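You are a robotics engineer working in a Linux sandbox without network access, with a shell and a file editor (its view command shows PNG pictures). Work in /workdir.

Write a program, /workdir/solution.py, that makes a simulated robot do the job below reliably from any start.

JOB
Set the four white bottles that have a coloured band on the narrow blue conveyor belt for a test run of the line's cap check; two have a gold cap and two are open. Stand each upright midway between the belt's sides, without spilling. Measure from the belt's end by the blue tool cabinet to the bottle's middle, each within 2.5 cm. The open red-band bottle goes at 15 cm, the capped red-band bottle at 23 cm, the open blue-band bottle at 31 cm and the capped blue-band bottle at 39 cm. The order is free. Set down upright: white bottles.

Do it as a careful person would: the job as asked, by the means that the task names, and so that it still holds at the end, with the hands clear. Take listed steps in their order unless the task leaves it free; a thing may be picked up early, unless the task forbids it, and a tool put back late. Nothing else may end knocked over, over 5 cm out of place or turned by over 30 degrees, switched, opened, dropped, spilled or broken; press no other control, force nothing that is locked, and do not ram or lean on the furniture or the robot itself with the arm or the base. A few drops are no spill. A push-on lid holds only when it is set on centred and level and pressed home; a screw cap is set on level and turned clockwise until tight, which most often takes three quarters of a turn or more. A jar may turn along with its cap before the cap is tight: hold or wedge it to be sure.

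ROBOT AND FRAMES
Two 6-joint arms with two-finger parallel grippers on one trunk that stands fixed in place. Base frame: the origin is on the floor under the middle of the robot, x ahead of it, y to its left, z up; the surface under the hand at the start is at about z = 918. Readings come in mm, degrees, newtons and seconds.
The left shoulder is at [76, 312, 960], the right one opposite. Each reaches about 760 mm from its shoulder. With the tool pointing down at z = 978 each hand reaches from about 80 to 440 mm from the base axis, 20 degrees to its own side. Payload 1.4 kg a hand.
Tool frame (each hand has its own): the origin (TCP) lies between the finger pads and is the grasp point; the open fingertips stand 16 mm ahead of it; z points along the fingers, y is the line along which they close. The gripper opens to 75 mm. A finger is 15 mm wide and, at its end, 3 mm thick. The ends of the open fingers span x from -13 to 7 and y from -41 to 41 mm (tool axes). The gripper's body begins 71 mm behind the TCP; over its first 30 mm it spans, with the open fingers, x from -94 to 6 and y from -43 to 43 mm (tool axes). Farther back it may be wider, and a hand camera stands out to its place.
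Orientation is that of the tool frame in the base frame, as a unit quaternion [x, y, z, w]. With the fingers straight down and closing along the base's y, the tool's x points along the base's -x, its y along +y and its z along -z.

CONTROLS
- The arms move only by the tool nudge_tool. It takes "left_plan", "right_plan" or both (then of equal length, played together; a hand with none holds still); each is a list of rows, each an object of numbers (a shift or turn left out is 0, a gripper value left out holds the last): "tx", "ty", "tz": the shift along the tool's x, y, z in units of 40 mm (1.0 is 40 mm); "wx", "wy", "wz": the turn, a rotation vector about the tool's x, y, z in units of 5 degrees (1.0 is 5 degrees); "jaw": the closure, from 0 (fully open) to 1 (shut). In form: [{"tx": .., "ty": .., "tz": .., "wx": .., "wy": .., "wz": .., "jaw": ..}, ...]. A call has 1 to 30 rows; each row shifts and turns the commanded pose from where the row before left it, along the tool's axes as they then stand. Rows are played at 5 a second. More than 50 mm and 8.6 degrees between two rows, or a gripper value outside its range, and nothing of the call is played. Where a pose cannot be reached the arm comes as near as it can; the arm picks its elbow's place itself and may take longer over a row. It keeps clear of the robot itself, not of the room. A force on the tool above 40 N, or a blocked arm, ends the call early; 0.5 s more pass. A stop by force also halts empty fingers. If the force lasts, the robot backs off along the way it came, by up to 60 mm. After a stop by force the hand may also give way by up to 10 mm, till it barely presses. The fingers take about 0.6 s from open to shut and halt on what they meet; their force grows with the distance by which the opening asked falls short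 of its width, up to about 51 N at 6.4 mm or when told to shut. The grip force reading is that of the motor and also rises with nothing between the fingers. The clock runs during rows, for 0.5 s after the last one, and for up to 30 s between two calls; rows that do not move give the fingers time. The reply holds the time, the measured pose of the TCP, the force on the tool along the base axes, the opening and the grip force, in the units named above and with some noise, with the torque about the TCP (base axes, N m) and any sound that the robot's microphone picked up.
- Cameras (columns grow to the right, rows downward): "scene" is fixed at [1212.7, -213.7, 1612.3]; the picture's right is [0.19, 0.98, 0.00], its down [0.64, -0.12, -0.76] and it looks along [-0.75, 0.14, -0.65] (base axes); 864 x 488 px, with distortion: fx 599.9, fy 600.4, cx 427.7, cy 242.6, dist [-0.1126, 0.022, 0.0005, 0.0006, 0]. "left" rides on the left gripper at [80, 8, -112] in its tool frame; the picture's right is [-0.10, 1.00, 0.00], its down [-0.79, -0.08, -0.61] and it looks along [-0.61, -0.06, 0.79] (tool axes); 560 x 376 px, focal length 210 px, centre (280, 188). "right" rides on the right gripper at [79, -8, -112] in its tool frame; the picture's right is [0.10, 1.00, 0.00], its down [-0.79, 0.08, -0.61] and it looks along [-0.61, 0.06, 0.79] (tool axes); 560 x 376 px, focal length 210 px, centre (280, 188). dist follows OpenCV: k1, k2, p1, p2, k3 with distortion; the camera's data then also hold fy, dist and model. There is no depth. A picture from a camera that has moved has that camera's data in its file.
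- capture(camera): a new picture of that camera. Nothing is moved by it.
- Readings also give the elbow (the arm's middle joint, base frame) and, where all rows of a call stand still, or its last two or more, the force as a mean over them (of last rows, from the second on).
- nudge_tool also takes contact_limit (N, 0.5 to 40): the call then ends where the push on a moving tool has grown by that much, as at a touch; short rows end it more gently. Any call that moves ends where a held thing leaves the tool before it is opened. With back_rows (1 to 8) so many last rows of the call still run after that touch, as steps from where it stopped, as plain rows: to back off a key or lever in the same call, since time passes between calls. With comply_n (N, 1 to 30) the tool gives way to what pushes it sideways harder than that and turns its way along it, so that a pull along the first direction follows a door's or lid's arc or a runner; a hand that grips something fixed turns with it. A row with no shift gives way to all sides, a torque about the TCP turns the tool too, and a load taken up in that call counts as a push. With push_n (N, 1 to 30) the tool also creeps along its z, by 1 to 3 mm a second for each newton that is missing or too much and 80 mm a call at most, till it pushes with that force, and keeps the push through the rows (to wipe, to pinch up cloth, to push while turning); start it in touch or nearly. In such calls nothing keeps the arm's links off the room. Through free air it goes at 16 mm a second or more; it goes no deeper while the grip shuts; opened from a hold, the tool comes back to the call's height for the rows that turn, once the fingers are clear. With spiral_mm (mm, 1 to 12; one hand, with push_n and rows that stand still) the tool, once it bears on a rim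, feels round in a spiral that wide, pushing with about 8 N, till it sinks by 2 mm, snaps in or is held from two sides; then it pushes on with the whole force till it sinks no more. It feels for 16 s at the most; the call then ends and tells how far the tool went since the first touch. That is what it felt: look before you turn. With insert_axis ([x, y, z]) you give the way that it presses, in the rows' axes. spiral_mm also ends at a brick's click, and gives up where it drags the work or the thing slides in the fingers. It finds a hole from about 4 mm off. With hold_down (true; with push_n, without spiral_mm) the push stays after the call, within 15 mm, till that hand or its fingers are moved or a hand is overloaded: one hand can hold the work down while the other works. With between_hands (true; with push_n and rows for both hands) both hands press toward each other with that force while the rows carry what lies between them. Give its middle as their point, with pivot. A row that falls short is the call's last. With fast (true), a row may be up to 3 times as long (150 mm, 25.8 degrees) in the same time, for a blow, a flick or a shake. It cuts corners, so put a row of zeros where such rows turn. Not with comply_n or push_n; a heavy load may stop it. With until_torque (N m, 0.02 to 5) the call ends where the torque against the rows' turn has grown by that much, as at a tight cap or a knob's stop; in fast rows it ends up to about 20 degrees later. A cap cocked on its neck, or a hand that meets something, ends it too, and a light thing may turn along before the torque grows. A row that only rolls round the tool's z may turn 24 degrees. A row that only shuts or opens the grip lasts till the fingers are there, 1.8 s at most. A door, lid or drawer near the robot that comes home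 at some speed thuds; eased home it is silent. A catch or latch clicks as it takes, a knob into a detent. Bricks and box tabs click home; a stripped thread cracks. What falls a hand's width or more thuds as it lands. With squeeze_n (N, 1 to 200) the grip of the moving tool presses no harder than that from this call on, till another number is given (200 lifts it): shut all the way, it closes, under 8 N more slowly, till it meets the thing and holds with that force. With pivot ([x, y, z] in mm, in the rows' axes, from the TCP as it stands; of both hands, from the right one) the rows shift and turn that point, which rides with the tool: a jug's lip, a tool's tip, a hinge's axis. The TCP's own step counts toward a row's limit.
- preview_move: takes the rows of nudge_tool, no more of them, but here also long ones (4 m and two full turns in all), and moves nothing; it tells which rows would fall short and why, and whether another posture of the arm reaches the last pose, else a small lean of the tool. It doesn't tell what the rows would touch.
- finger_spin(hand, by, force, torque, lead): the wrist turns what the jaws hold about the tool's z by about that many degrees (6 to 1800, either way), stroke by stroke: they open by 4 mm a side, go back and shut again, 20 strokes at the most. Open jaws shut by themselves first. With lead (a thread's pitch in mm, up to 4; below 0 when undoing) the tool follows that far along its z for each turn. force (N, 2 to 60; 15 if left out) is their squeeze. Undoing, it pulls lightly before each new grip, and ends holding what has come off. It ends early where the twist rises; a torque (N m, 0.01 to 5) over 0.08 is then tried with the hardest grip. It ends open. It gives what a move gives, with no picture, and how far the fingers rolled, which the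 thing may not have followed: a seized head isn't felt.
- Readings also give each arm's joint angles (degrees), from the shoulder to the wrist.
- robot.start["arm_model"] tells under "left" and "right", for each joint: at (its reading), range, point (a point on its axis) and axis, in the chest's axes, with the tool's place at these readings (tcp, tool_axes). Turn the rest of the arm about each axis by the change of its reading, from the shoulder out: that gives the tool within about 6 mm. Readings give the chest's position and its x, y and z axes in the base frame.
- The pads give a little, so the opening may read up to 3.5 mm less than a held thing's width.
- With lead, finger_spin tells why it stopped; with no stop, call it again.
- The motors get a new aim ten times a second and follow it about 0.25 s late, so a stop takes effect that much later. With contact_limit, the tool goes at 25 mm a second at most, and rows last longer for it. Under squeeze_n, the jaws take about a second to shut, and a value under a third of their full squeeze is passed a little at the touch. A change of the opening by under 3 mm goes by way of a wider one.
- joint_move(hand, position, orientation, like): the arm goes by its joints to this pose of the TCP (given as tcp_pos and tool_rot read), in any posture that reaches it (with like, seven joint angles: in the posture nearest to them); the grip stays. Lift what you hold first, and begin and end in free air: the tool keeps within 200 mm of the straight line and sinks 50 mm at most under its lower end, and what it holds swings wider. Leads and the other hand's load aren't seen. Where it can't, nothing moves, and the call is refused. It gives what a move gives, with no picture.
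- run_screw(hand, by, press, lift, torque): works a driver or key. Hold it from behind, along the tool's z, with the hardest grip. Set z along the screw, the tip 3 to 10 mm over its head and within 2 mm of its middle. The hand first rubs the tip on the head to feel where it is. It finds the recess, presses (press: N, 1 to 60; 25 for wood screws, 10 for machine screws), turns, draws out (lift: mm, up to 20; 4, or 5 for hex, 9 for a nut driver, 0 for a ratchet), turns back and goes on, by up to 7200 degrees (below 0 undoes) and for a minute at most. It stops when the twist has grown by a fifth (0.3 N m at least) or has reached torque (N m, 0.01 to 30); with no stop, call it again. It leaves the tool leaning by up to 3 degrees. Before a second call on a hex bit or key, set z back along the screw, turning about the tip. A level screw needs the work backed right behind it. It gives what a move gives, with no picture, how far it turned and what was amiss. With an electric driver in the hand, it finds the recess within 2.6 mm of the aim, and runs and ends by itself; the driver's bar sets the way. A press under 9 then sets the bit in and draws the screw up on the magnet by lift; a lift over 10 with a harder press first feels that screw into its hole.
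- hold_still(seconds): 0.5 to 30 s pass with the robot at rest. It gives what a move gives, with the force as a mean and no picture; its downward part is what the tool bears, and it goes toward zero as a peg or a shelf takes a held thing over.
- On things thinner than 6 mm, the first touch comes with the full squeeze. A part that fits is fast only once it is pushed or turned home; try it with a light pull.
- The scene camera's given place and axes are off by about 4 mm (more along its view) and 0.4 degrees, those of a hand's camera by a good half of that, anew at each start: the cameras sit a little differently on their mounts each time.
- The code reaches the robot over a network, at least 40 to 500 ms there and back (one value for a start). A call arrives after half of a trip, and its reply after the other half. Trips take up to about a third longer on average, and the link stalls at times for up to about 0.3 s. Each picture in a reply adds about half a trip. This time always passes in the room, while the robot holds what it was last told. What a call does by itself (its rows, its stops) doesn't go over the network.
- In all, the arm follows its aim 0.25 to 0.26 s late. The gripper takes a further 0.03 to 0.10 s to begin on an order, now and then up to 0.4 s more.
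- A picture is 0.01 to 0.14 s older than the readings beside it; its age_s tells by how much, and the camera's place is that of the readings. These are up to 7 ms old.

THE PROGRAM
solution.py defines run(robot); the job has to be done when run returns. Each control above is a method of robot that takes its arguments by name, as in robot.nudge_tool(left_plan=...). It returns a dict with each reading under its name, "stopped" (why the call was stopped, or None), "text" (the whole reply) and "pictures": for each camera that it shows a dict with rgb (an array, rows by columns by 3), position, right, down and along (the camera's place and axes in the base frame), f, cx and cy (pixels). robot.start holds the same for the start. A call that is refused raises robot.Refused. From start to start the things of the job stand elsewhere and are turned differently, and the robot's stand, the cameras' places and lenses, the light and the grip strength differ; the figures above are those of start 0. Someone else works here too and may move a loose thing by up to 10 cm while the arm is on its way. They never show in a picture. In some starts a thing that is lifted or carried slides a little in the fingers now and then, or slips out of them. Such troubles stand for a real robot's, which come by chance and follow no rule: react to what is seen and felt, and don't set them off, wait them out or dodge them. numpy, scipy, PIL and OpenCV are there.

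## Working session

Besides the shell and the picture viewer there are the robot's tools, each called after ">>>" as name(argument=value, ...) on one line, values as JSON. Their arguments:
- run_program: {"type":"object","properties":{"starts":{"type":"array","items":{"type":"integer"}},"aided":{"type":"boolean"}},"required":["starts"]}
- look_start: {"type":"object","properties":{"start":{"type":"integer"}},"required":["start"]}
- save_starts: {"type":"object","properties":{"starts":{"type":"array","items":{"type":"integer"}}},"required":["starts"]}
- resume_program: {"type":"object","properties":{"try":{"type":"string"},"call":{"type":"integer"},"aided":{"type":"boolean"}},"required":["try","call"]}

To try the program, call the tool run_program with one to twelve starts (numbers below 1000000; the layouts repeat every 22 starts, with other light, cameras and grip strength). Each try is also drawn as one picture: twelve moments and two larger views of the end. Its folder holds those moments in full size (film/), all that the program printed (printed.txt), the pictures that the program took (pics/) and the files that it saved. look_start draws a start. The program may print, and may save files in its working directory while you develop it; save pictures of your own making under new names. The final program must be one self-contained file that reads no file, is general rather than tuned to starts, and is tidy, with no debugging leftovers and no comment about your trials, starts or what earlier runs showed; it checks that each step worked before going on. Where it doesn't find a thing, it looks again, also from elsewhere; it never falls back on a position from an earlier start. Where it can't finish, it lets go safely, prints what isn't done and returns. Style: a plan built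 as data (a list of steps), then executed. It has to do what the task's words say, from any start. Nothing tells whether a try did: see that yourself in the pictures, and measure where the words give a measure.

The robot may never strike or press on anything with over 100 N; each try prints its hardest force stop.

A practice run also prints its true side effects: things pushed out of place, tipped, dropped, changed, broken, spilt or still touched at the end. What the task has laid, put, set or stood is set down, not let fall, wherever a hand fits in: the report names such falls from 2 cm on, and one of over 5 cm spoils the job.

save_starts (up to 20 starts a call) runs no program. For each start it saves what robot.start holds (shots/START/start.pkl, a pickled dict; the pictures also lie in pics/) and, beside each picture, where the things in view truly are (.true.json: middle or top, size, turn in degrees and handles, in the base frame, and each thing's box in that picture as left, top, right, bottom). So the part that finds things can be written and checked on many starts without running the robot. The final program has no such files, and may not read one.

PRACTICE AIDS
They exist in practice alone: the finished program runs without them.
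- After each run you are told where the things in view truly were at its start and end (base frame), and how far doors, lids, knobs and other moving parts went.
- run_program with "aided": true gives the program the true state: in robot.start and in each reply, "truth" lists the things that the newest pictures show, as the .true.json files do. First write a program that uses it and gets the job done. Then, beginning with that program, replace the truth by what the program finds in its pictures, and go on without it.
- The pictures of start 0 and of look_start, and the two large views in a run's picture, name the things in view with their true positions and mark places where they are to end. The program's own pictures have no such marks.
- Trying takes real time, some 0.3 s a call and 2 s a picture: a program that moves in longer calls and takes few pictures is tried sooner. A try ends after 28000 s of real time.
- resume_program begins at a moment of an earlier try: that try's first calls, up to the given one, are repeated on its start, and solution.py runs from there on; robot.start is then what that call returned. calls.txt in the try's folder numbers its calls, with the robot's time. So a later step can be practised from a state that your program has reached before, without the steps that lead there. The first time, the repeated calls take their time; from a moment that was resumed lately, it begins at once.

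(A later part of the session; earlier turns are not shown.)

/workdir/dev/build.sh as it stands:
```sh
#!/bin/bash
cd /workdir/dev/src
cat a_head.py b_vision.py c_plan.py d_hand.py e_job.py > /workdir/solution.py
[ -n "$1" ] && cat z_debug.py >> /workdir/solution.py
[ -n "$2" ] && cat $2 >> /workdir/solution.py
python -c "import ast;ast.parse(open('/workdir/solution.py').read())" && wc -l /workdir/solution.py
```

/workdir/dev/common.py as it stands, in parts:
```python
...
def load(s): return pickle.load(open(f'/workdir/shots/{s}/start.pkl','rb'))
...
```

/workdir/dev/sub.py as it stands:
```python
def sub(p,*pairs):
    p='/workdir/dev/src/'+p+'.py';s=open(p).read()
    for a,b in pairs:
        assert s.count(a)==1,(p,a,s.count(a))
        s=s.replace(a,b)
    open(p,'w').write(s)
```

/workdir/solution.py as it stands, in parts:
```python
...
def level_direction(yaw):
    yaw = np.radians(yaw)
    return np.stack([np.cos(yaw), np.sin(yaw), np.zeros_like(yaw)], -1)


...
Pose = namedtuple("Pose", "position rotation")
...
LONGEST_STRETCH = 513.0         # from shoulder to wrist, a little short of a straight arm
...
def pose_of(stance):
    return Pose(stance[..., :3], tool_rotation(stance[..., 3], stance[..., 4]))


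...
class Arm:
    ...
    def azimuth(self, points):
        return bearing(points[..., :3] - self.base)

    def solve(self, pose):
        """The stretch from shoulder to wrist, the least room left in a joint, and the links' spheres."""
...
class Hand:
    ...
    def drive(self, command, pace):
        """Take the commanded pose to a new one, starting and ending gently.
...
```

```bash
cd /workdir; cat dev/src/b_vision.py; cat dev/src/z_debug.py
```

```text
# ---------------------------------------------------------------- pictures

class View:
    """A picture with its camera, and colour measures that don't depend on the light."""

    def __init__(self, picture):
        self.rgb = np.asarray(picture["rgb"], np.uint8)
        self.position = np.array(picture["position"], float)
        self.axes = np.array([picture["right"], picture["down"], picture["along"]], float)
        self.focal = np.array([picture["f"], picture.get("fy", picture["f"])], float)
        self.centre = np.array([picture["cx"], picture["cy"]], float) - 0.5
        self.distortion = picture.get("dist")
        rgb = self.rgb.astype(np.float32)
        plain = rgb[(rgb.min(-1) > 40) & (rgb.max(-1) < 245)]
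        if len(plain) > 1000:                                   # most of the room is grey
            rgb /= np.median(plain / plain.mean(-1, keepdims=True), axis=0)
        r, g, b = np.moveaxis(rgb, -1, 0)
        self.white, self.bright = rgb.min(-1), rgb.max(-1)
        self.tint = {"red": (r - np.maximum(g, b)) / (self.bright + 20),
                     "blue": (b - r) / (self.bright + 20)}
        self.belt = np.maximum(np.minimum(b - r, 2.2 * (g - r)), 0)
        self.belt_mask = ((self.belt > 0.25 * self.bright + 8) & (self.bright > 70)
                          & (g - r > 0.5 * (b - r))).astype(np.float32)

    def project(self, points):
        """Pixels of base-frame points; NaN for those that the lens cannot show."""
        local = (points - self.position) @ self.axes.T
        xy = local[..., :2] / np.where(local[..., 2:] > 5, local[..., 2:], np.nan)
        if self.distortion is not None:
            k1, k2, p1, p2, k3 = self.distortion
            x, y = xy[..., 0], xy[..., 1]
            r2 = x * x + y * y
            gain = np.where(r2 < 2, 1 + r2 * (k1 + r2 * (k2 + r2 * k3)), np.nan)
            xy = np.stack([x * gain + 2 * p1 * x * y + p2 * (r2 + 2 * x * x),
                           y * gain + p1 * (r2 + 2 * y * y) + 2 * p2 * x * y], -1)
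        return xy * self.focal + self.centre

    def rays(self, pixels):
        """Base-frame directions in which these pixels look."""
        xy = (pixels - self.centre) / self.focal
        if self.distortion is not None:
            xy = cv2.undistortPoints(xy.reshape(-1, 1, 2), np.eye(3), np.array(self.distortion)).reshape(xy.shape)
        return np.concatenate([xy, np.ones_like(xy[..., :1])], -1) @ self.axes

    @staticmethod
    def sample(channel, pixels):
        """Values of a channel at these pixels; NaN outside the picture."""
        pixels = np.nan_to_num(pixels, nan=-9.0)
        return ndimage.map_coordinates(channel, [pixels[..., 1], pixels[..., 0]], order=1, cval=np.nan)

    def rotate(self, rotation, pivot):
        self.axes = self.axes @ rotation.T
        self.position = pivot + rotation @ (self.position - pivot)


def mean_seen(values, default=0.0):
    """Mean over the last axis of what lies inside the picture."""
    count = np.isfinite(values).sum(-1)
    return np.where(count > 0, np.nansum(values, -1) / np.maximum(count, 1), default)


def room_rotation(view, belt_yaw, spread, hidden=None):
    """The small turn that lines up the picture's straight edges with the room's three axes.

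    It is looked for within some three times `spread` degrees. Edges inside the outline of
    the points `hidden`, a hand's own, are left out.
    """
    found = cv2.createLineSegmentDetector().detect(cv2.cvtColor(view.rgb, cv2.COLOR_RGB2GRAY))[0]
    if found is None:
        return np.eye(3)
    ends = found.reshape(-1, 2, 2).astype(float)
    length = np.linalg.norm(ends[:, 0] - ends[:, 1], axis=1)
    keep = length > 14
    if hidden is not None:
        outline = view.project(hidden)
        outline = cv2.convexHull(outline[np.isfinite(outline).all(1)].astype(np.float32))
        keep &= [cv2.pointPolygonTest(outline, tuple(middle), True) < -4 for middle in ends.mean(1)]
    rays, length = view.rays(ends[keep]), length[keep]
    normals = unit(np.cross(rays[:, 0], rays[:, 1]))
    room = Belt(np.zeros(3), belt_yaw).axes
    steps = np.arange(-np.floor(3 * spread), 3 * spread + 0.1, 1.0)
    guesses = grid(steps, steps, steps)
    misfit = np.abs(room @ turn(guesses) @ normals.T).min(1)
    support = np.exp(-(misfit / 0.015) ** 2) @ length - 25 * (guesses ** 2).sum(1) / spread ** 2
    rotation = turn(guesses[support.argmax()])
    for scale in (0.02, 0.015, 0.01, 0.01, 0.008, 0.008):
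        turned = normals @ rotation.T
        axis = room[np.abs(turned @ room.T).argmin(1)]
        residual = (turned * axis).sum(1)
        slope = np.radians(np.cross(turned, axis))
        weight = np.minimum(length, 100) ** 2 / (1 + (residual / scale) ** 2) ** 2 / 0.3 ** 2
        normal_matrix = slope.T @ (slope * weight[:, None]) + np.eye(3) / spread ** 2
        gradient = slope.T @ (weight * residual) + turn_of(rotation) / spread ** 2
        rotation = turn(-np.linalg.solve(normal_matrix, gradient)) @ rotation
    return rotation


def find_edges(view, channel, points, tangents, falling, reach, signed=True):
    """Where `channel` drops most steeply across an expected edge, towards `falling`.

    Gives the edge's normals in the picture, the offsets along them and the contrast found.
    """
    pixels = view.project(points)
    normals = unit(view.project(points + tangents) - pixels)[:, ::-1] * [1, -1]
    normals *= np.sign(((view.project(points + falling) - pixels) * normals).sum(1))[:, None]
    offsets = np.arange(-reach - 2.0, reach + 2.1, 0.5)
    profiles = view.sample(channel, pixels[:, None] + offsets[:, None] * normals[:, None])
    drop = np.nan_to_num(profiles[:, :-4] - profiles[:, 4:])
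    drop = np.where(np.reshape(signed, (-1, 1)), drop, np.abs(drop))
    offsets = offsets[2:-2]
    best = (drop * np.exp(-0.5 * (offsets / (1.5 * reach)) ** 2))[:, 2:-2].argmax(1) + 2
    before, peak, after = (drop[np.arange(len(drop)), best + k] for k in (-2, 0, 2))
    shift = np.clip(0.5 * (after - before) / np.maximum(2 * peak - before - after, 1e-6), -1, 1)
    return np.nan_to_num(normals), offsets[best] + shift, np.maximum(peak, 0)


def robust_step(slopes, offsets, weights, state, spread, scale):
    """Least-squares change of `state` that outliers don't pull on; `spread` is its prior."""
    step, prior = np.zeros(len(state)), 1 / np.square(spread)
    for width in (3 * scale, 2 * scale, scale, scale):
        trust = weights / (1 + ((offsets - slopes @ step) / width) ** 2) ** 2
        normal_matrix = slopes.T @ (slopes * trust[:, None]) + np.diag(prior)
        step = np.linalg.solve(normal_matrix, slopes.T @ (trust * offsets) - prior * state)
    return step, offsets - slopes @ step, np.sqrt(np.diag(np.linalg.inv(normal_matrix)))


def pixel_slopes(view, points, normals, motions):
    """How far each edge point moves along its normal for each of these small motions."""
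    pixels = view.project(points)
    return np.nan_to_num(np.stack([((view.project(points + 0.1 * motion) - pixels) * normals).sum(1) / 0.1
                                   for motion in motions], 1))


# ---------------------------------------------------------------- bottles in a picture

Sighting = namedtuple("Sighting", "colour gold foot axis quality height_doubt")
LEAST_TINT = {"red": 0.03, "blue": 0.22}                        # light in the shade is bluish


def on_bottle(view, feet, axes, spots):
    """Points (height, radius, angle from the side that faces the camera) on bottles."""
    feet, axes = np.broadcast_arrays(np.atleast_2d(feet), np.atleast_2d(axes))
    side = unit(np.cross(axes, view.position - feet))
    front = np.cross(side, axes)
    height, radius, angle = spots[:, 0], spots[:, 1], np.radians(spots[:, 2])
    local = np.stack([radius * np.cos(angle), radius * np.sin(angle), height], 1)
    return feet[:, None] + local @ np.stack([front, side, axes], 1)


def band_scores(view, colour, feet, axes):
    """How much the picture looks like a bottle with a band of this colour at each of these poses."""
    def pixels(heights, radius, angles):
        return view.project(on_bottle(view, feet, axes, grid(heights, [radius], angles)))

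    def tint(where):
        return mean_seen(view.sample(view.tint[colour], where))

    def darker_than_paper(where):
        return np.clip((1 - mean_seen(view.sample(view.white, where), 255) / (paper + 1)) / 0.35, 0, 1)

    band = pixels([BAND[0] + 2.5, BAND[1] - 2.5], BODY_RADIUS, [-52, -24, 0, 24, 52])
    upper = pixels([BAND[1] + 4, LABEL[1] - 5], BODY_RADIUS, [-45, 0, 45])
    lower = pixels([BAND[0] - 5], BODY_RADIUS, [-45, 0, 45])
    beside = pixels([np.mean(BAND)], BODY_RADIUS + 5, [-90, 90])
    glass = pixels([LABEL[1] + 5], BODY_RADIUS - 1.5, [-35, 0, 35])
    paper = mean_seen(view.sample(view.white, upper))
    contrast = tint(band) - 0.5 * tint(upper) - 0.35 * tint(lower) - 0.15 * tint(beside)
    return contrast * darker_than_paper(band) * darker_than_paper(glass) * np.isfinite(band).all((1, 2))


def gold_share(view, foot, axis):
    """From 0 for a dark open neck to 1 for a bright cap."""
    def median(channel, spots):
        values = view.sample(channel, view.project(on_bottle(view, foot, axis, spots)))
        return np.median(values[np.isfinite(values)]) if np.isfinite(values).any() else np.nan

    top = median(view.white, grid([85, 88, 91], [NECK_RADIUS], [-40, -20, 0, 20, 40]))
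    paper = median(view.white, grid([44, 54, 63], [BODY_RADIUS], [-40, -20, 0, 20, 40]))
    return float(np.nan_to_num(np.clip((top / (paper + 1) - 0.28) / 0.2, 0, 1), nan=0.5))


def bottle_edges(view, foot, axis, capped):
    """The edges of label and band and the bottle's outline, as find_edges takes them."""
    camera_range = np.linalg.norm(np.cross(axis, view.position - foot))
    rings = grid(LABEL + BAND, [BODY_RADIUS], np.linspace(-62, 62, 15))
    darker_above = np.isin(rings[:, 0], (LABEL[1], BAND[0]))
    top_radius = CAP_RADIUS if capped else NECK_RADIUS
    outline = np.vstack([grid([11, 16, 21, 27, 30, 33, 36, 43, 49, 55, 61], [BODY_RADIUS], [-1, 1]),
                         grid([84, 87, 90], [top_radius], [-1, 1])])
    outline[:, 2] *= np.degrees(np.arccos(np.minimum(outline[:, 1] / camera_range, 1)))
    dark_inside = ((outline[:, 0] > BAND[0]) & (outline[:, 0] < BAND[1])) | (outline[:, 1] == NECK_RADIUS)
    spots = np.vstack([rings, outline])
    tangent = np.vstack([np.tile([0, 0, 3.0], (len(rings), 1)), np.tile([1.0, 0, 0], (len(outline), 1))])
    falling = np.vstack([np.outer(np.where(darker_above, 1, -1), [1.0, 0, 0]),
                         np.tile([0, -1.0, 0], (len(outline), 1))])
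    points, along, across = (on_bottle(view, foot, axis, spots + d)[0] for d in (0, tangent, falling))
    return points, along - points, across - points, np.r_[np.ones(len(rings), bool), dark_inside], len(rings)


def fit_bottle(view, colour, foot, axis, level, height_spread, tilt_spread):
    """Refine a bottle's pose on its edges. Its foot is expected at `level`, give or take the spread."""
    first_middle, first_axis = np.r_[foot[:2], level] + 40 * axis, axis
    sideways = unit(np.cross(axis, view.position - foot))
    tilt_axes = np.array([sideways, np.cross(sideways, axis)])
    spread = np.array([30, 30, height_spread, tilt_spread, tilt_spread, 0.3])
    state = np.array([0, 0, foot[2] - level, 0, 0, 0])          # shift, tilt, glare of the white
    pixels_per_mm = view.focal[0] / np.linalg.norm(first_middle - view.position)
    for reach_mm in (4.0, 3.0, 2.0, 1.5, 1.5):
        capped = gold_share(view, foot, axis) > 0.5
        points, tangents, falling, signed, on_rings = bottle_edges(view, foot, axis, capped)
        reach = max(1.5, round(2 * reach_mm * pixels_per_mm) / 2)
        normals, offsets, contrast = find_edges(view, view.white, points, tangents, falling, reach, signed)
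        strength = np.clip(contrast / (0.6 * np.percentile(contrast, 75) + 5), 0, 1) ** 2
        arms = points - (first_middle + state[:3])
        motions = list(np.eye(3)) + [np.radians(np.cross(about, arms)) for about in tilt_axes]
        slopes = np.column_stack([pixel_slopes(view, points, normals, motions), signed])
        step, residuals, doubt = robust_step(slopes, offsets - state[5] * signed, strength / 0.5 ** 2,
                                             state, spread, reach / 3)
        state += step
        axis = turn(state[3:5] @ tilt_axes) @ first_axis
        foot = first_middle + state[:3] - 40 * axis
    agreeing = (np.abs(residuals) < 0.6 + 0.2 * pixels_per_mm) & (strength > 0.2)
    return Sighting(colour, gold_share(view, foot, axis), foot, axis, agreeing[:on_rings].mean(), doubt[2])


def bottles_in(view, feet, axes=UP, height_spread=0.1, tilt_spread=0.01):
    """The banded bottles that the picture shows at any of these poses, the clearest first."""
    lifts = np.array([0.0, -height_spread, height_spread] if height_spread > 1 else [0.0])
    levels = np.tile(feet[:, 2], len(lifts))
    axes = np.tile(np.broadcast_to(axes, feet.shape), (len(lifts), 1))
    feet = np.vstack([feet + lift * UP for lift in lifts])
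    middles = on_bottle(view, feet, axes, np.array([[np.mean(BAND), BODY_RADIUS, 0]]))[:, 0]
    sightings = []
    for colour, tint in view.tint.items():
        nearby = np.flatnonzero(view.sample(cv2.dilate(tint, np.ones((7, 7))), view.project(middles))
                                > LEAST_TINT[colour])
        if not len(nearby):
            continue
        scores = band_scores(view, colour, feet[nearby], axes[nearby])
        rays = unit(middles[nearby] - view.position)
        for _ in range(5):
            best = scores.argmax()
            if scores[best] < 0.13:
                break
            index = nearby[best]
            sighting = fit_bottle(view, colour, feet[index], axes[index], levels[index], height_spread, tilt_spread)
            if sighting.quality > 0.4:
                sightings.append(sighting)
            off_ray = np.linalg.norm(np.cross(middles[index] - view.position, rays), axis=1)
            scores[off_ray < 15] = 0
    distinct = []
    for sighting in sorted(sightings, key=lambda s: -s.quality):
        if all(np.linalg.norm(sighting.foot - other.foot) > 25 for other in distinct):
            distinct.append(sighting)
    return distinct


# ---------------------------------------------------------------- the belt in a picture

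BELT_FLANK = 1.5                # how much of its thickness the belt shows on the side that faces a camera


def find_belt_line(view):
    """The strip of belt colour as wide as the belt, as a frame whose end is not yet known."""
    floor = grid(np.arange(100, 1200, 4), np.arange(-1100, 1100, 4), [BELT_Z])
    blue = floor[view.sample(view.belt_mask, view.project(floor)) > 0.5]
    strip = np.r_[np.full(7, -1.0), np.ones(14), np.full(7, -1.0)]
    best_count, best = 700, None                                # 700 cells are 20 cm of belt
    for yaw in np.arange(-175.0, -5.0, 0.5):
        counts, borders = np.histogram(blue @ level_direction(yaw + 90), np.arange(200, 1200, 4))
        response = np.convolve(counts, strip, "same")
        if response.max() > best_count:
            best_count = response.max()
            best = Belt(borders[response.argmax()] * level_direction(yaw + 90), yaw)
    return best


def fit_belt(view, belt, along, yaw_spread=0.01):
    """The frame that fits the belt's two sides at the places `along`; None if too little of them is seen."""
    spots = grid(along, [-BELT_HALF_WIDTH, BELT_HALF_WIDTH], [BELT_Z])
    facing = spots[:, 1] * (belt.from_base(view.position)[1] - spots[:, 1]) > 0
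    spots[facing, 2] -= BELT_FLANK
    state, middle = np.zeros(3), np.mean(along)                 # across, yaw, glare
    spread = np.array([20.0, yaw_spread, 0.3])
    motions = [belt.axes[1], np.radians(middle - spots[:, :1]) * belt.axes[1]]
    outward = np.sign(spots[:, 1:2]) * belt.axes[1]
    for reach in (16.0, 6.0, 3.0, 2.5):
        points = belt.to_base(spots) + state[0] * motions[0] + state[1] * motions[1]
        normals, offsets, contrast = find_edges(view, view.belt, points, belt.axes[0], outward, reach)
        strength = np.clip(contrast / (0.6 * np.percentile(contrast, 90) + 10), 0, 1) ** 2
        slopes = np.column_stack([pixel_slopes(view, points, normals, motions), np.ones(len(points))])
        step, residuals, _ = robust_step(slopes, offsets - state[2], strength / 0.5 ** 2, state, spread, reach / 4)
        state += step
    if ((np.abs(residuals) < 1.0) & (strength > 0.25)).sum() < 14:
        return None
    return Belt(belt.to_base([0.0, state[0] + np.radians(state[1]) * middle, 0.0]), belt.yaw + state[1])


def find_belt_end(view, belt):
    """How far along this frame the end roller lies, and whether the picture really shows that end."""
    along = np.arange(-1200.0, 1200.0, 1.0)
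    lanes = view.project(belt.to_base(grid(along, np.linspace(-20, 20, 9), [BELT_Z]))).reshape(len(along), -1, 2)
    blue = np.nan_to_num(view.sample(view.belt_mask, lanes)) > 0.5
    covered = ndimage.binary_opening(blue.sum(1) >= 3, np.ones(8))
    if not covered.any():
        return 0.0, False
    pieces = ndimage.label(ndimage.binary_closing(covered, np.ones(160)) | covered)[0]
    first = np.flatnonzero(pieces == np.bincount(pieces[covered]).argmax())[0]
    camera = belt.from_base(view.position)
    slope = min(np.arctan2(camera[2] - BELT_Z, camera[0] - along[first]), 1.3)  # the ray grazes the roller
    shown = np.isfinite(view.sample(view.belt, lanes[max(first - 5, 0)])).all()
    return along[first] + ROLLER_RADIUS * np.tan(slope / 2), shown


def belt_in(view):
    """The belt's frame as this picture alone shows it, or None, and whether it shows the belt's end."""
    line = find_belt_line(view)
    fit = line and fit_belt(view, line.shifted(find_belt_end(view, line)[0]), np.arange(0, 900, 8), yaw_spread=1)
    if not fit:
        return None, False
    along, shown = find_belt_end(view, fit)
    return fit.shifted(along), shown


# ======== development only
import functools, time, pickle
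np.set_printoptions(precision=1, suppress=True, linewidth=220)
_LOG = []
def _k(kind): return kind.colour[0] + 'oc'[int(kind.capped)]
def _wrap(cls, name, show):
    f = getattr(cls, name)
    @functools.wraps(f)
    def g(self, *a, **k):
        r = f(self, *a, **k)
        t = show(self, r, *a)
        if t: _P(name, t)
        return r
    setattr(cls, name, g)
_F = open('trace.txt', 'w')
def _P(*a):
    print(*a, file=_F); _F.flush()
_S = {'n': 0}
def _truth(job):
    T = _S.get('truth') or []
    return [(t['name'][0], np.array(t['centre']), t.get('tilt')) for t in T if t['name'] in ('reject bottle', 'sample bottle')]
def _terr(job, foot):
    T = _truth(job)
    if not T or 'belt' not in _S: return ''
    p = job.belt.from_base(foot + 46.3 * UP)
    n, c, tilt = min(T, key=lambda t: np.linalg.norm(_S['belt'].from_base(t[1]) - p))
    return f" e{p - _S['belt'].from_base(c)}" + (f" tilt{tilt}" if tilt else '')
class _Robot:
    def __init__(s, r): s.r = r; s.start = r.start; s.Refused = r.Refused
    def __getattr__(s, n):
        def f(**k):
            rep = getattr(s.r, n)(**k); _S['n'] += 1
            if n == 'capture': _S['truth'] = (rep.get('truth') or []) + (_S.get('last') or []); _S['last'] = rep.get('truth') if k['camera'] == 'scene' else None
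            for t in rep.get('truth') or []:
                if t['name'].startswith("belt's"): _S['belt'] = Belt(np.array(t['top']) - 290 * level_direction(t['yaw'] + 90.), t['yaw'] + 90.)
            _LOG.append((_S['n'], n, k, {a: b for a, b in rep.items() if a not in ('pictures', 'text')}))
            if rep.get('stopped'): _P('  STOPPED', _S['n'], rep['stopped'])
            if any('out of reach' in a for a in rep): _P('  REACH', _S['n'], [b for a, b in rep.items() if 'out of reach' in a])
            extra = [l for l in rep['text'].split('\n') if not l.startswith(('left', 'right', 't:', 'chest'))]
            if n != 'capture' and extra: _P('  TEXT', _S['n'], [e[:150] for e in extra if not e.startswith('truth')])
            return rep
        return f
def _drive(h, r, c, pace):
    j = _S['job']
    return f"#{_S['n']} t{h.reply['t']} at {(j.belt or Belt([0, 0], 0)).from_base(h.stance[:3])} {h.stance[3:]} lag {(h.reading.position - h.command.position) @ (j.belt or Belt([0, 0], 0)).axes.T} {turn_of(h.command.rotation.T @ h.reading.rotation)} gap {h.gap}" + (f" foot {j.belt.from_base(j.held_foot())}" if j.held else '')
_wrap(Hand, 'drive', _drive)
_wrap(Hand, 'locate', lambda h, r, e, d, v: f"{r @ _S['job'].belt.axes.T} of " + ' '.join(f"{a @ _S['job'].belt.axes.T}" + 'H' * int(np.isinf(b[2])) for a, b in zip(e, d)))
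_wrap(Hand, 'correct', lambda h, r, e, v=None: f"{e @ _S['job'].belt.axes.T}" if _S['step'] in ('set_down', 'free_hand') else '')
_wrap(Hand, 'shut', lambda h, r: f"gap {h.gap}")
_wrap(Hand, 'view', lambda h, r, y: f"#{_S['n']} twist {turn_of(h.twist)} offset {h.offset}")
_wrap(Job, 'standing_bottles', lambda j, r, v, s: ('S ' if s < 1 else 'H ') + ' | '.join(f"{_k(k)} {j.belt.from_base(g.foot)} q{g.quality:.1f} g{g.gold:.1f} d{g.height_doubt:.1f}{_terr(j, g.foot)}" for k, g in r.items()))
_wrap(Job, 'check_grip', lambda j, r, v: f"foot_t {j.held.foot} h {-j.held.foot @ j.held.axis:.1f} pitch {j.stance_for(np.zeros(3), np.array(0.))[4]:.1f} axis {np.degrees((j.hand.pose.rotation @ j.held.axis)[:2])} at {j.belt.from_base(j.held_foot())}{_terr(j, j.held_foot())}")
_fb, _fe = fit_belt, find_belt_end
def fit_belt(view, belt, *a, **k):
    r = _fb(view, belt, *a, **k); _P('  fit_belt', r and f'{belt.from_base(r.end)[1]:.1f} {r.end[:2]} {r.yaw:.2f}'); return r
def find_belt_end(view, belt):
    r = _fe(view, belt); _P('  end', round(r[0], 1), r[1], belt.shifted(r[0]).end[:2]); return r
_ex = execute
def execute(job, plan):
    _S['job'] = job
    for step in plan:
        m = step.arguments and step.arguments[0]; _S['step'] = step.action.__name__
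        _P('==', step.action.__name__, *([_k(m.kind), m.grip[:2], m.pick, m.place, m.spot] if m and step.action.__name__ == 'approach' else []))
        try: _ex(job, [step])
        except Setback as e: _P('!! SETBACK', e); raise
_run = run
def run(robot):
    t0 = time.process_time()
    try: _run(_Robot(robot))
    finally:
        pickle.dump(_LOG, open('log.pkl', 'wb')); print('calls', _S['n'], 'cpu', round(time.process_time() - t0))
```

```bash
cd /workdir; ls runs | tail -8; d=$(ls -d runs/*031*305* | head -1); ls $d; grep -n "SETBACK" $d/trace.txt; n=$(grep -n "SETBACK" $d/trace.txt | head -1 | cut -d: -f1); sed -n "$((n-50)),$((n+14))p" $d/trace.txt | cut -c1-210
```

```text
030_start277
030_start283
031_start289
031_start292
031_start305
031_start311
031_start314
031_start327
calls.txt
film
film.png
log.pkl
pics
printed.txt
solution.py
trace.txt
122:!! SETBACK the open red-band bottle isn't where it was
150:!! SETBACK something has come in the way of the hand
locate [-0.1  0.3  0. ] of [-0.1  0.5  0. ]H
drive #41 t65.8 at [ 155.3   14.6 1027.5] [24.9 11. ] lag [ -1.1   2.9 -13.4] [-0.7  2.5 -0.4] gap 21.8 foot [151.4   8.9 941.4]
view #42 twist [-0.6 -2.   1.4] offset [17.1  1.8 -5.6]
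check_grip foot_t [86.7  0.7 23.2] h 89.4 pitch 9.7 axis [1.4 0.8] at [152.4   9.6 937.9]
standing_bottles S rc [307.9 350.2 918. ] q0.5 g1.0 d0.1 | bo [465.3 247.  918. ] q1.0 g0.0 d0.1 | bc [375.  300.1 918. ] q0.9 g1.0 d0.1
standing_bottles H 
locate [-2.6 -1.8  0. ] of [-3.4 -2.4  0. ]H
drive #44 t68.0 at [ 159.5   18.8 1038.3] [24.7 10.8] lag [ -1.    1.9 -12.7] [-0.5  2.1 -0.4] gap 21.8 foot [156.2  13.2 948.7]
drive #45 t69.4 at [ 158.5   17.5 1026.3] [24.7 11.8] lag [ -1.2   1.2 -24.5] [-0.6  3.3 -0.1] gap 21.8 foot [155.3  13.6 936.7]
view #46 twist [-0.7 -2.6  1.3] offset [18.9  4.4 -5.6]
check_grip foot_t [83.3  0.7 23.1] h 86.1 pitch 10.0 axis [1.2 0.2] at [154.6  12.1 940.1]
standing_bottles S rc [307.9 350.2 918. ] q0.5 g1.0 d0.1 | bo [465.3 247.  918. ] q1.0 g0.0 d0.1 | bc [375.  300.1 918. ] q0.9 g1.0 d0.1
standing_bottles H 
locate [-1.8  1.5  0. ] of [-2.4  2.   0. ]H
drive #48 t71.5 at [ 159.5   15.8 1033.4] [24.3 10.1] lag [  1.9   0.1 -28.5] [-0.3  3.8  0.1] gap 21.8 foot [155.5   8.8 947.3]
view #49 twist [-0.4 -1.9  1.6] offset [17.5  6.2 -5.6]
check_grip foot_t [83.8  1.  23.2] h 86.5 pitch 9.8 axis [1.  0.2] at [155.4  10.  946.7]
standing_bottles S rc [307.9 350.2 918. ] q0.5 g1.0 d0.1 | bo [465.3 247.  918. ] q1.0 g0.0 d0.1 | bc [375.  300.1 918. ] q0.9 g1.0 d0.1
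standing_bottles H 
locate [-1.9 -0.5  0. ] of [-2.5 -0.6  0. ]H
== set_down
drive #51 t73.9 at [ 157.1   12.9 1036.9] [24.1  8.4] lag [  4.3   0.7 -13.2] [0.3 2.3 0.2] gap 21.8 foot [151.7   3.6 950.6]
drive #52 t75.7 at [ 156.2   12.  1025.1] [24.2  9.5] lag [ 5.5 -0.1 -9.6] [0.7 2.  0.3] gap 21.8 foot [151.5   4.3 938.6]
drive #53 t77.2 at [ 153.9   12.8 1013.5] [24.9 10.6] lag [  4.6   0.3 -17.7] [0.5 2.7 0.2] gap 21.8 foot [150.1   6.5 926.8]
drive #54 t78.8 at [ 154.    12.7 1029.2] [24.9  9.2] lag [  3.6   0.2 -10. ] [0.2 2.  0.1] gap 21.8 foot [149.1   4.5 942.8]
drive #55 t80.2 at [ 153.9   12.  1010.9] [24.9 10.5] lag [  2.9   0.2 -20.7] [-0.1  2.7 -0. ] gap 21.8 foot [149.9   5.6 924.3]
drive #56 t81.8 at [ 153.8   10.4 1008.1] [24.5 10.4] lag [  3.    0.5 -23.2] [-0.1  3.3 -0.1] gap 21.8 foot [149.8   3.8 921.5]
drive #57 t83.2 at [ 153.1    9.8 1009.8] [24.5  9.6] lag [  2.8   0.9 -17.5] [-0.   2.4 -0.1] gap 21.8 foot [148.6   2.1 923.3]
drive #58 t84.6 at [ 152.7    8.7 1009.3] [24.5  8.5] lag [  2.2  -0.1 -14. ] [ 0.   1.4 -0.2] gap 21.8 foot [147.6  -0.5 923. ]
correct [0.  0.  2.5]
drive #59 t86.4 at [ 152.8    9.  1013.7] [24.6  8.9] lag [  2.3   0.2 -13.6] [-0.1  1.8 -0.2] gap 21.8 foot [147.9   0.4 927.3]
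view #60 twist [-0.3 -2.   1.4] offset [17.9  8.1 -3.1]
check_grip foot_t [83.2  0.8 22.8] h 85.9 pitch 9.7 axis [-0.9  0. ] at [148.5   0.3 928. ]
standing_bottles S rc [307.9 350.2 918. ] q0.5 g1.0 d0.1 | bo [465.3 247.  918. ] q1.0 g0.0 d0.1 | bc [375.  300.1 918. ] q0.9 g1.0 d0.1
standing_bottles H 
correct [ 1.8 -0.8  0. ]
locate [ 1.8 -0.8  0. ] of [ 2.4 -1.1  0. ]H
correct [0.  0.  0.7]
  fit_belt 0.6 [727.1 154. ] -89.99
correct [-0.   0.6  0. ]
== release
  REACH 62 ['row 1 (row 1: the arm is stretched; short by 0.0 mm and 3.0 degrees)']
  REACH 63 ['row 1 (row 1: the arm is stretched; short by 15.0 mm and 0.0 degrees)']
drive #63 t89.9 at [ 152.5   10.1 1031.4] [24.5  7.7] lag [0. 0. 0.] [0. 0. 0.] gap 55.6
view #64 twist [-0.4  0.4  1.3] offset [18.2  6.3 -2.4]
standing_bottles S ro [146.9   6.1 920. ] q0.8 g0.2 d0.1 | rc [307.9 350.2 918. ] q0.6 g1.0 d0.1 | bo [465.3 247.  918. ] q1.0 g0.0 d0.1 | bc [375.  300.1 918. ] q0.9 g1.0 d0.1
standing_bottles H 
view #66 twist [-0.5  4.2  1.3] offset [18.2  6.3 -2.4]
standing_bottles S ro [146.9   6.3 920. ] q0.7 g1.0 d0.1 | rc [307.9 350.2 918. ] q0.5 g1.0 d0.1 | bo [465.3 247.  918. ] q1.0 g0.0 d0.1 | bc [375.  300.1 918. ] q0.9 g1.0 d0.1
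standing_bottles H 
!! SETBACK the open red-band bottle isn't where it was
== find_belt
== free_hand
drive #68 t93.8 at [ 159.8   27.5 1030.7] [24.7 20.1] lag [ -0.7  -0.1 -53.3] [-0.2  6.3 -0.1] gap 55.6
== find_bottles
drive #70 t99.9 at [ 212.5  137.5 1079.1] [24.3 25.4] lag [ -2.4  -6.3 -16.8] [ 0.   2.2 -0.2] gap 75.1
drive #71 t103.1 at [ 269.3  260.7 1115. ] [24.  33.2] lag [-2.5 -6.5 -7.8] [ 0.   2.2 -0.1] gap 75.1
drive #72 t105.7 at [ 322.2  376.  1124.7] [24.  42.1] lag [-4.2 -7.7 -1.1] [-0.3  1.6 -0.2] gap 75.1
drive #73 t108.3 at [ 379.5  494.9 1134.1] [23.4 52.8] lag [-3.  -6.1  3. ] [-0.3  2.4 -0.2] gap 75.1
view #74 twist [-2.   1.6  3.2] offset [18.2  6.3 -2.4]
standing_bottles S ro [146.9   6.1 920. ] q1.0 g0.0 d0.1 | rc [307.9 350.3 918. ] q0.6 g1.0 d0.1 | bo [465.3 247.  918. ] q1.0 g0.0 d0.1 | bc [375.  300.1 918. ] q0.9 g1.0 d0.1
standing_bottles H bo [470.9 284.8 907.3] q0.9 g0.0 d1.4 | bc [385.8 336.2 913. ] q0.8 g1.0 d1.4
locate [ 0.1  0.5 -0.1] of [  5.6  37.8 -10.7] [10.8 36.1 -5. ]
== find_end
== approach rc (59, 2) [ 379.3 -153.2  977.    24.7   20. ] [729.5 -73.2 979.   24.7  20. ] [228.  -0. 920.]
```

```bash
cd /workdir; cat > dev/t12.py <<'E'
import pickle,sys,numpy as np
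L=pickle.load(open(sys.argv[1]+'/log.pkl','rb'))
a,b=int(sys.argv[2]),int(sys.argv[3])
for n,name,k,rep in L:
    if a<=n<=b and name!='capture':
        side=[s for s in('left','right') if f'{s}_plan' in k][0]
        rows=k[f'{side}_plan']
        tot={key:round(sum(r.get(key,0) for r in rows)*(40 if key[0]=='t' else 5),1) for key in('tx','ty','tz','wx','wy','wz')}
        print(n,len(rows),tot,'t',rep['t'],rep[f'{side}_tcp_pos'],rep[f'{side}_joint angles'],rep[f'{side}_ft_force'],[ (x,y) for x,y in rep.items() if 'reach' in x])
E
python dev/t12.py runs/031_start305 56 71; grep -l "REACH" runs/*/trace.txt | wc -l; grep -c "REACH" runs/*/trace.txt | grep -v ":0"
```

```text
56 4 {'tx': 0.1, 'ty': -0.6, 'tz': 1.8, 'wx': 0.3, 'wy': -0.7, 'wz': 0.1} t 81.8 [735.2, 8.2, 1002.5] [24.8, 71.0, 0.0, 21.2, 10.0, 90.6, -1.6] [-6.7, -2.6, -1.0] []
57 4 {'tx': 3.8, 'ty': 0.1, 'tz': 1.7, 'wx': 0.0, 'wy': 0.0, 'wz': 0.0} t 83.2 [735.8, 8.9, 1004.2] [24.8, 69.9, 0.0, 23.7, 7.9, 90.6, -1.6] [0.2, 0.4, -1.3] []
58 4 {'tx': 3.9, 'ty': -0.1, 'tz': 0.7, 'wx': 0.0, 'wy': 0.0, 'wz': 0.0} t 84.6 [736.9, 9.3, 1003.7] [24.8, 68.8, 0.0, 27.0, 4.6, 90.6, -1.6] [-8.0, -2.8, -3.3] []
59 6 {'tx': -6.4, 'ty': -0.2, 'tz': -1.0, 'wx': 0.0, 'wy': 0.0, 'wz': 0.0} t 86.4 [736.6, 9.2, 1010.6] [24.8, 70.9, 0.0, 20.8, 9.2, 90.6, -1.6] [4.0, 1.4, -0.2] []
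62 4 {'tx': 0.0, 'ty': 0, 'tz': 0, 'wx': 0, 'wy': 0, 'wz': 0} t 89.1 [734.7, 7.1, 1005.1] [24.7, 71.5, 0.0, 19.5, 11.6, 90.6, -1.7] [-3.1, -0.3, 0.8] [('right hand out of reach, approached as far as the arm can', 'row 1 (row 1: the arm is stretched; short by 0.0 mm and 3.0 degrees)')]
63 19 {'tx': -9.8, 'ty': -0.6, 'tz': -48.3, 'wx': -0.1, 'wy': 0.0, 'wz': 0.3} t 89.9 [735.8, 7.8, 1029.0] [24.7, 71.8, 0.0, 15.8, 12.1, 90.6, -1.7] [-3.2, -2.1, 2.2] [('right hand out of reach, approached as far as the arm can', 'row 1 (row 1: the arm is stretched; short by 15.0 mm and 0.0 degrees)')]
68 10 {'tx': -48.6, 'ty': -1.5, 'tz': -27.8, 'wx': -0.1, 'wy': 0.0, 'wz': 0.4} t 93.8 [718.4, 0.5, 1028.3] [24.7, 68.9, 0.0, 15.9, 21.1, 90.5, -1.4] [3.8, 2.3, -1.9] []
69 4 {'tx': 0.0, 'ty': 0, 'tz': 0, 'wx': 0, 'wy': 0, 'wz': 0} t 95.5 [717.4, -0.4, 1079.7] [24.7, 65.4, 0.0, 16.1, 18.7, 90.5, -1.4] [-2.2, -1.5, 1.1] []
70 19 {'tx': 19.4, 'ty': -1.9, 'tz': -127.3, 'wx': 0.1, 'wy': 9.4, 'wz': 0.1} t 99.9 [608.4, -52.2, 1076.7] [24.6, 27.4, 0.0, 74.0, 9.8, 90.7, -1.3] [6.7, 2.0, 1.1] []
71 13 {'tx': 27.2, 'ty': -1.9, 'tz': -135.8, 'wx': 0.1, 'wy': 7.8, 'wz': 0.1} t 103.1 [485.2, -109.1, 1112.6] [24.6, 1.9, 0.0, 91.9, 25.1, 90.9, -0.9] [3.5, 0.7, 1.2] []
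11
runs/008_start3/trace.txt:1
runs/009_start19/trace.txt:1
runs/009_start3/trace.txt:2
runs/015_start8/trace.txt:1
runs/016_start19/trace.txt:7
runs/024_start135/trace.txt:2
runs/027_start135/trace.txt:1
runs/028_start3/trace.txt:1
runs/029_start3/trace.txt:1
runs/030_start263/trace.txt:1
runs/031_start305/trace.txt:3
```

```bash
cd /workdir/dev; python - <<'E'
from sub import sub
sub('d_hand',
('''    def spheres(self):
        """The hand and the arm as they stand now."""''',
'''    @property
    def fell_short(self):
        return any("out of reach" in name for name in self.reply)

    def spheres(self):
        """The hand and the arm as they stand now."""'''),
('''        if self.reply["stopped"] or any("out of reach" in name for name in self.reply):''',
 '''        if self.reply["stopped"] or self.fell_short:'''),
('''        goal, now = pose_of(stance), self.pose
        position = self.command.position + goal.position - now.position
        rotation = goal.rotation @ now.rotation.T @ self.command.rotation
        beyond_reach = max(self.arm.solve(Pose(position, rotation))[0] - LONGEST_STRETCH - 2, 0)
        self.drive(Pose(position - beyond_reach * level_direction(self.arm.azimuth(position)), rotation), pace)
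''',
'''        for _ in range(2):                              # at full stretch a call may end early
            goal, now = pose_of(stance), self.pose
            position = self.command.position + goal.position - now.position
            rotation = goal.rotation @ now.rotation.T @ self.command.rotation
            beyond_reach = max(self.arm.solve(Pose(position, rotation))[0] - LONGEST_STRETCH - 2, 0)
            self.drive(Pose(position - beyond_reach * level_direction(self.arm.azimuth(position)), rotation), pace)
            if not self.fell_short:
                break
'''))
sub('e_job',
('''        just_seen, found = self.in_sight, set()
''',
'''        just_seen, found = self.in_sight, set()
        self.hand.turned = np.inf                       # a lookout shows enough to find the hand's pose afresh
'''))
E
./build.sh; cd ..; awk 'length>120' solution.py | wc -l; python -m pyflakes solution.py 2>&1 | head; grep -n -i "debug\|trace\|start [0-9]\|truth\|open(" solution.py
```

```text
1358 /workdir/solution.py
0
python3.13: No module named pyflakes
```

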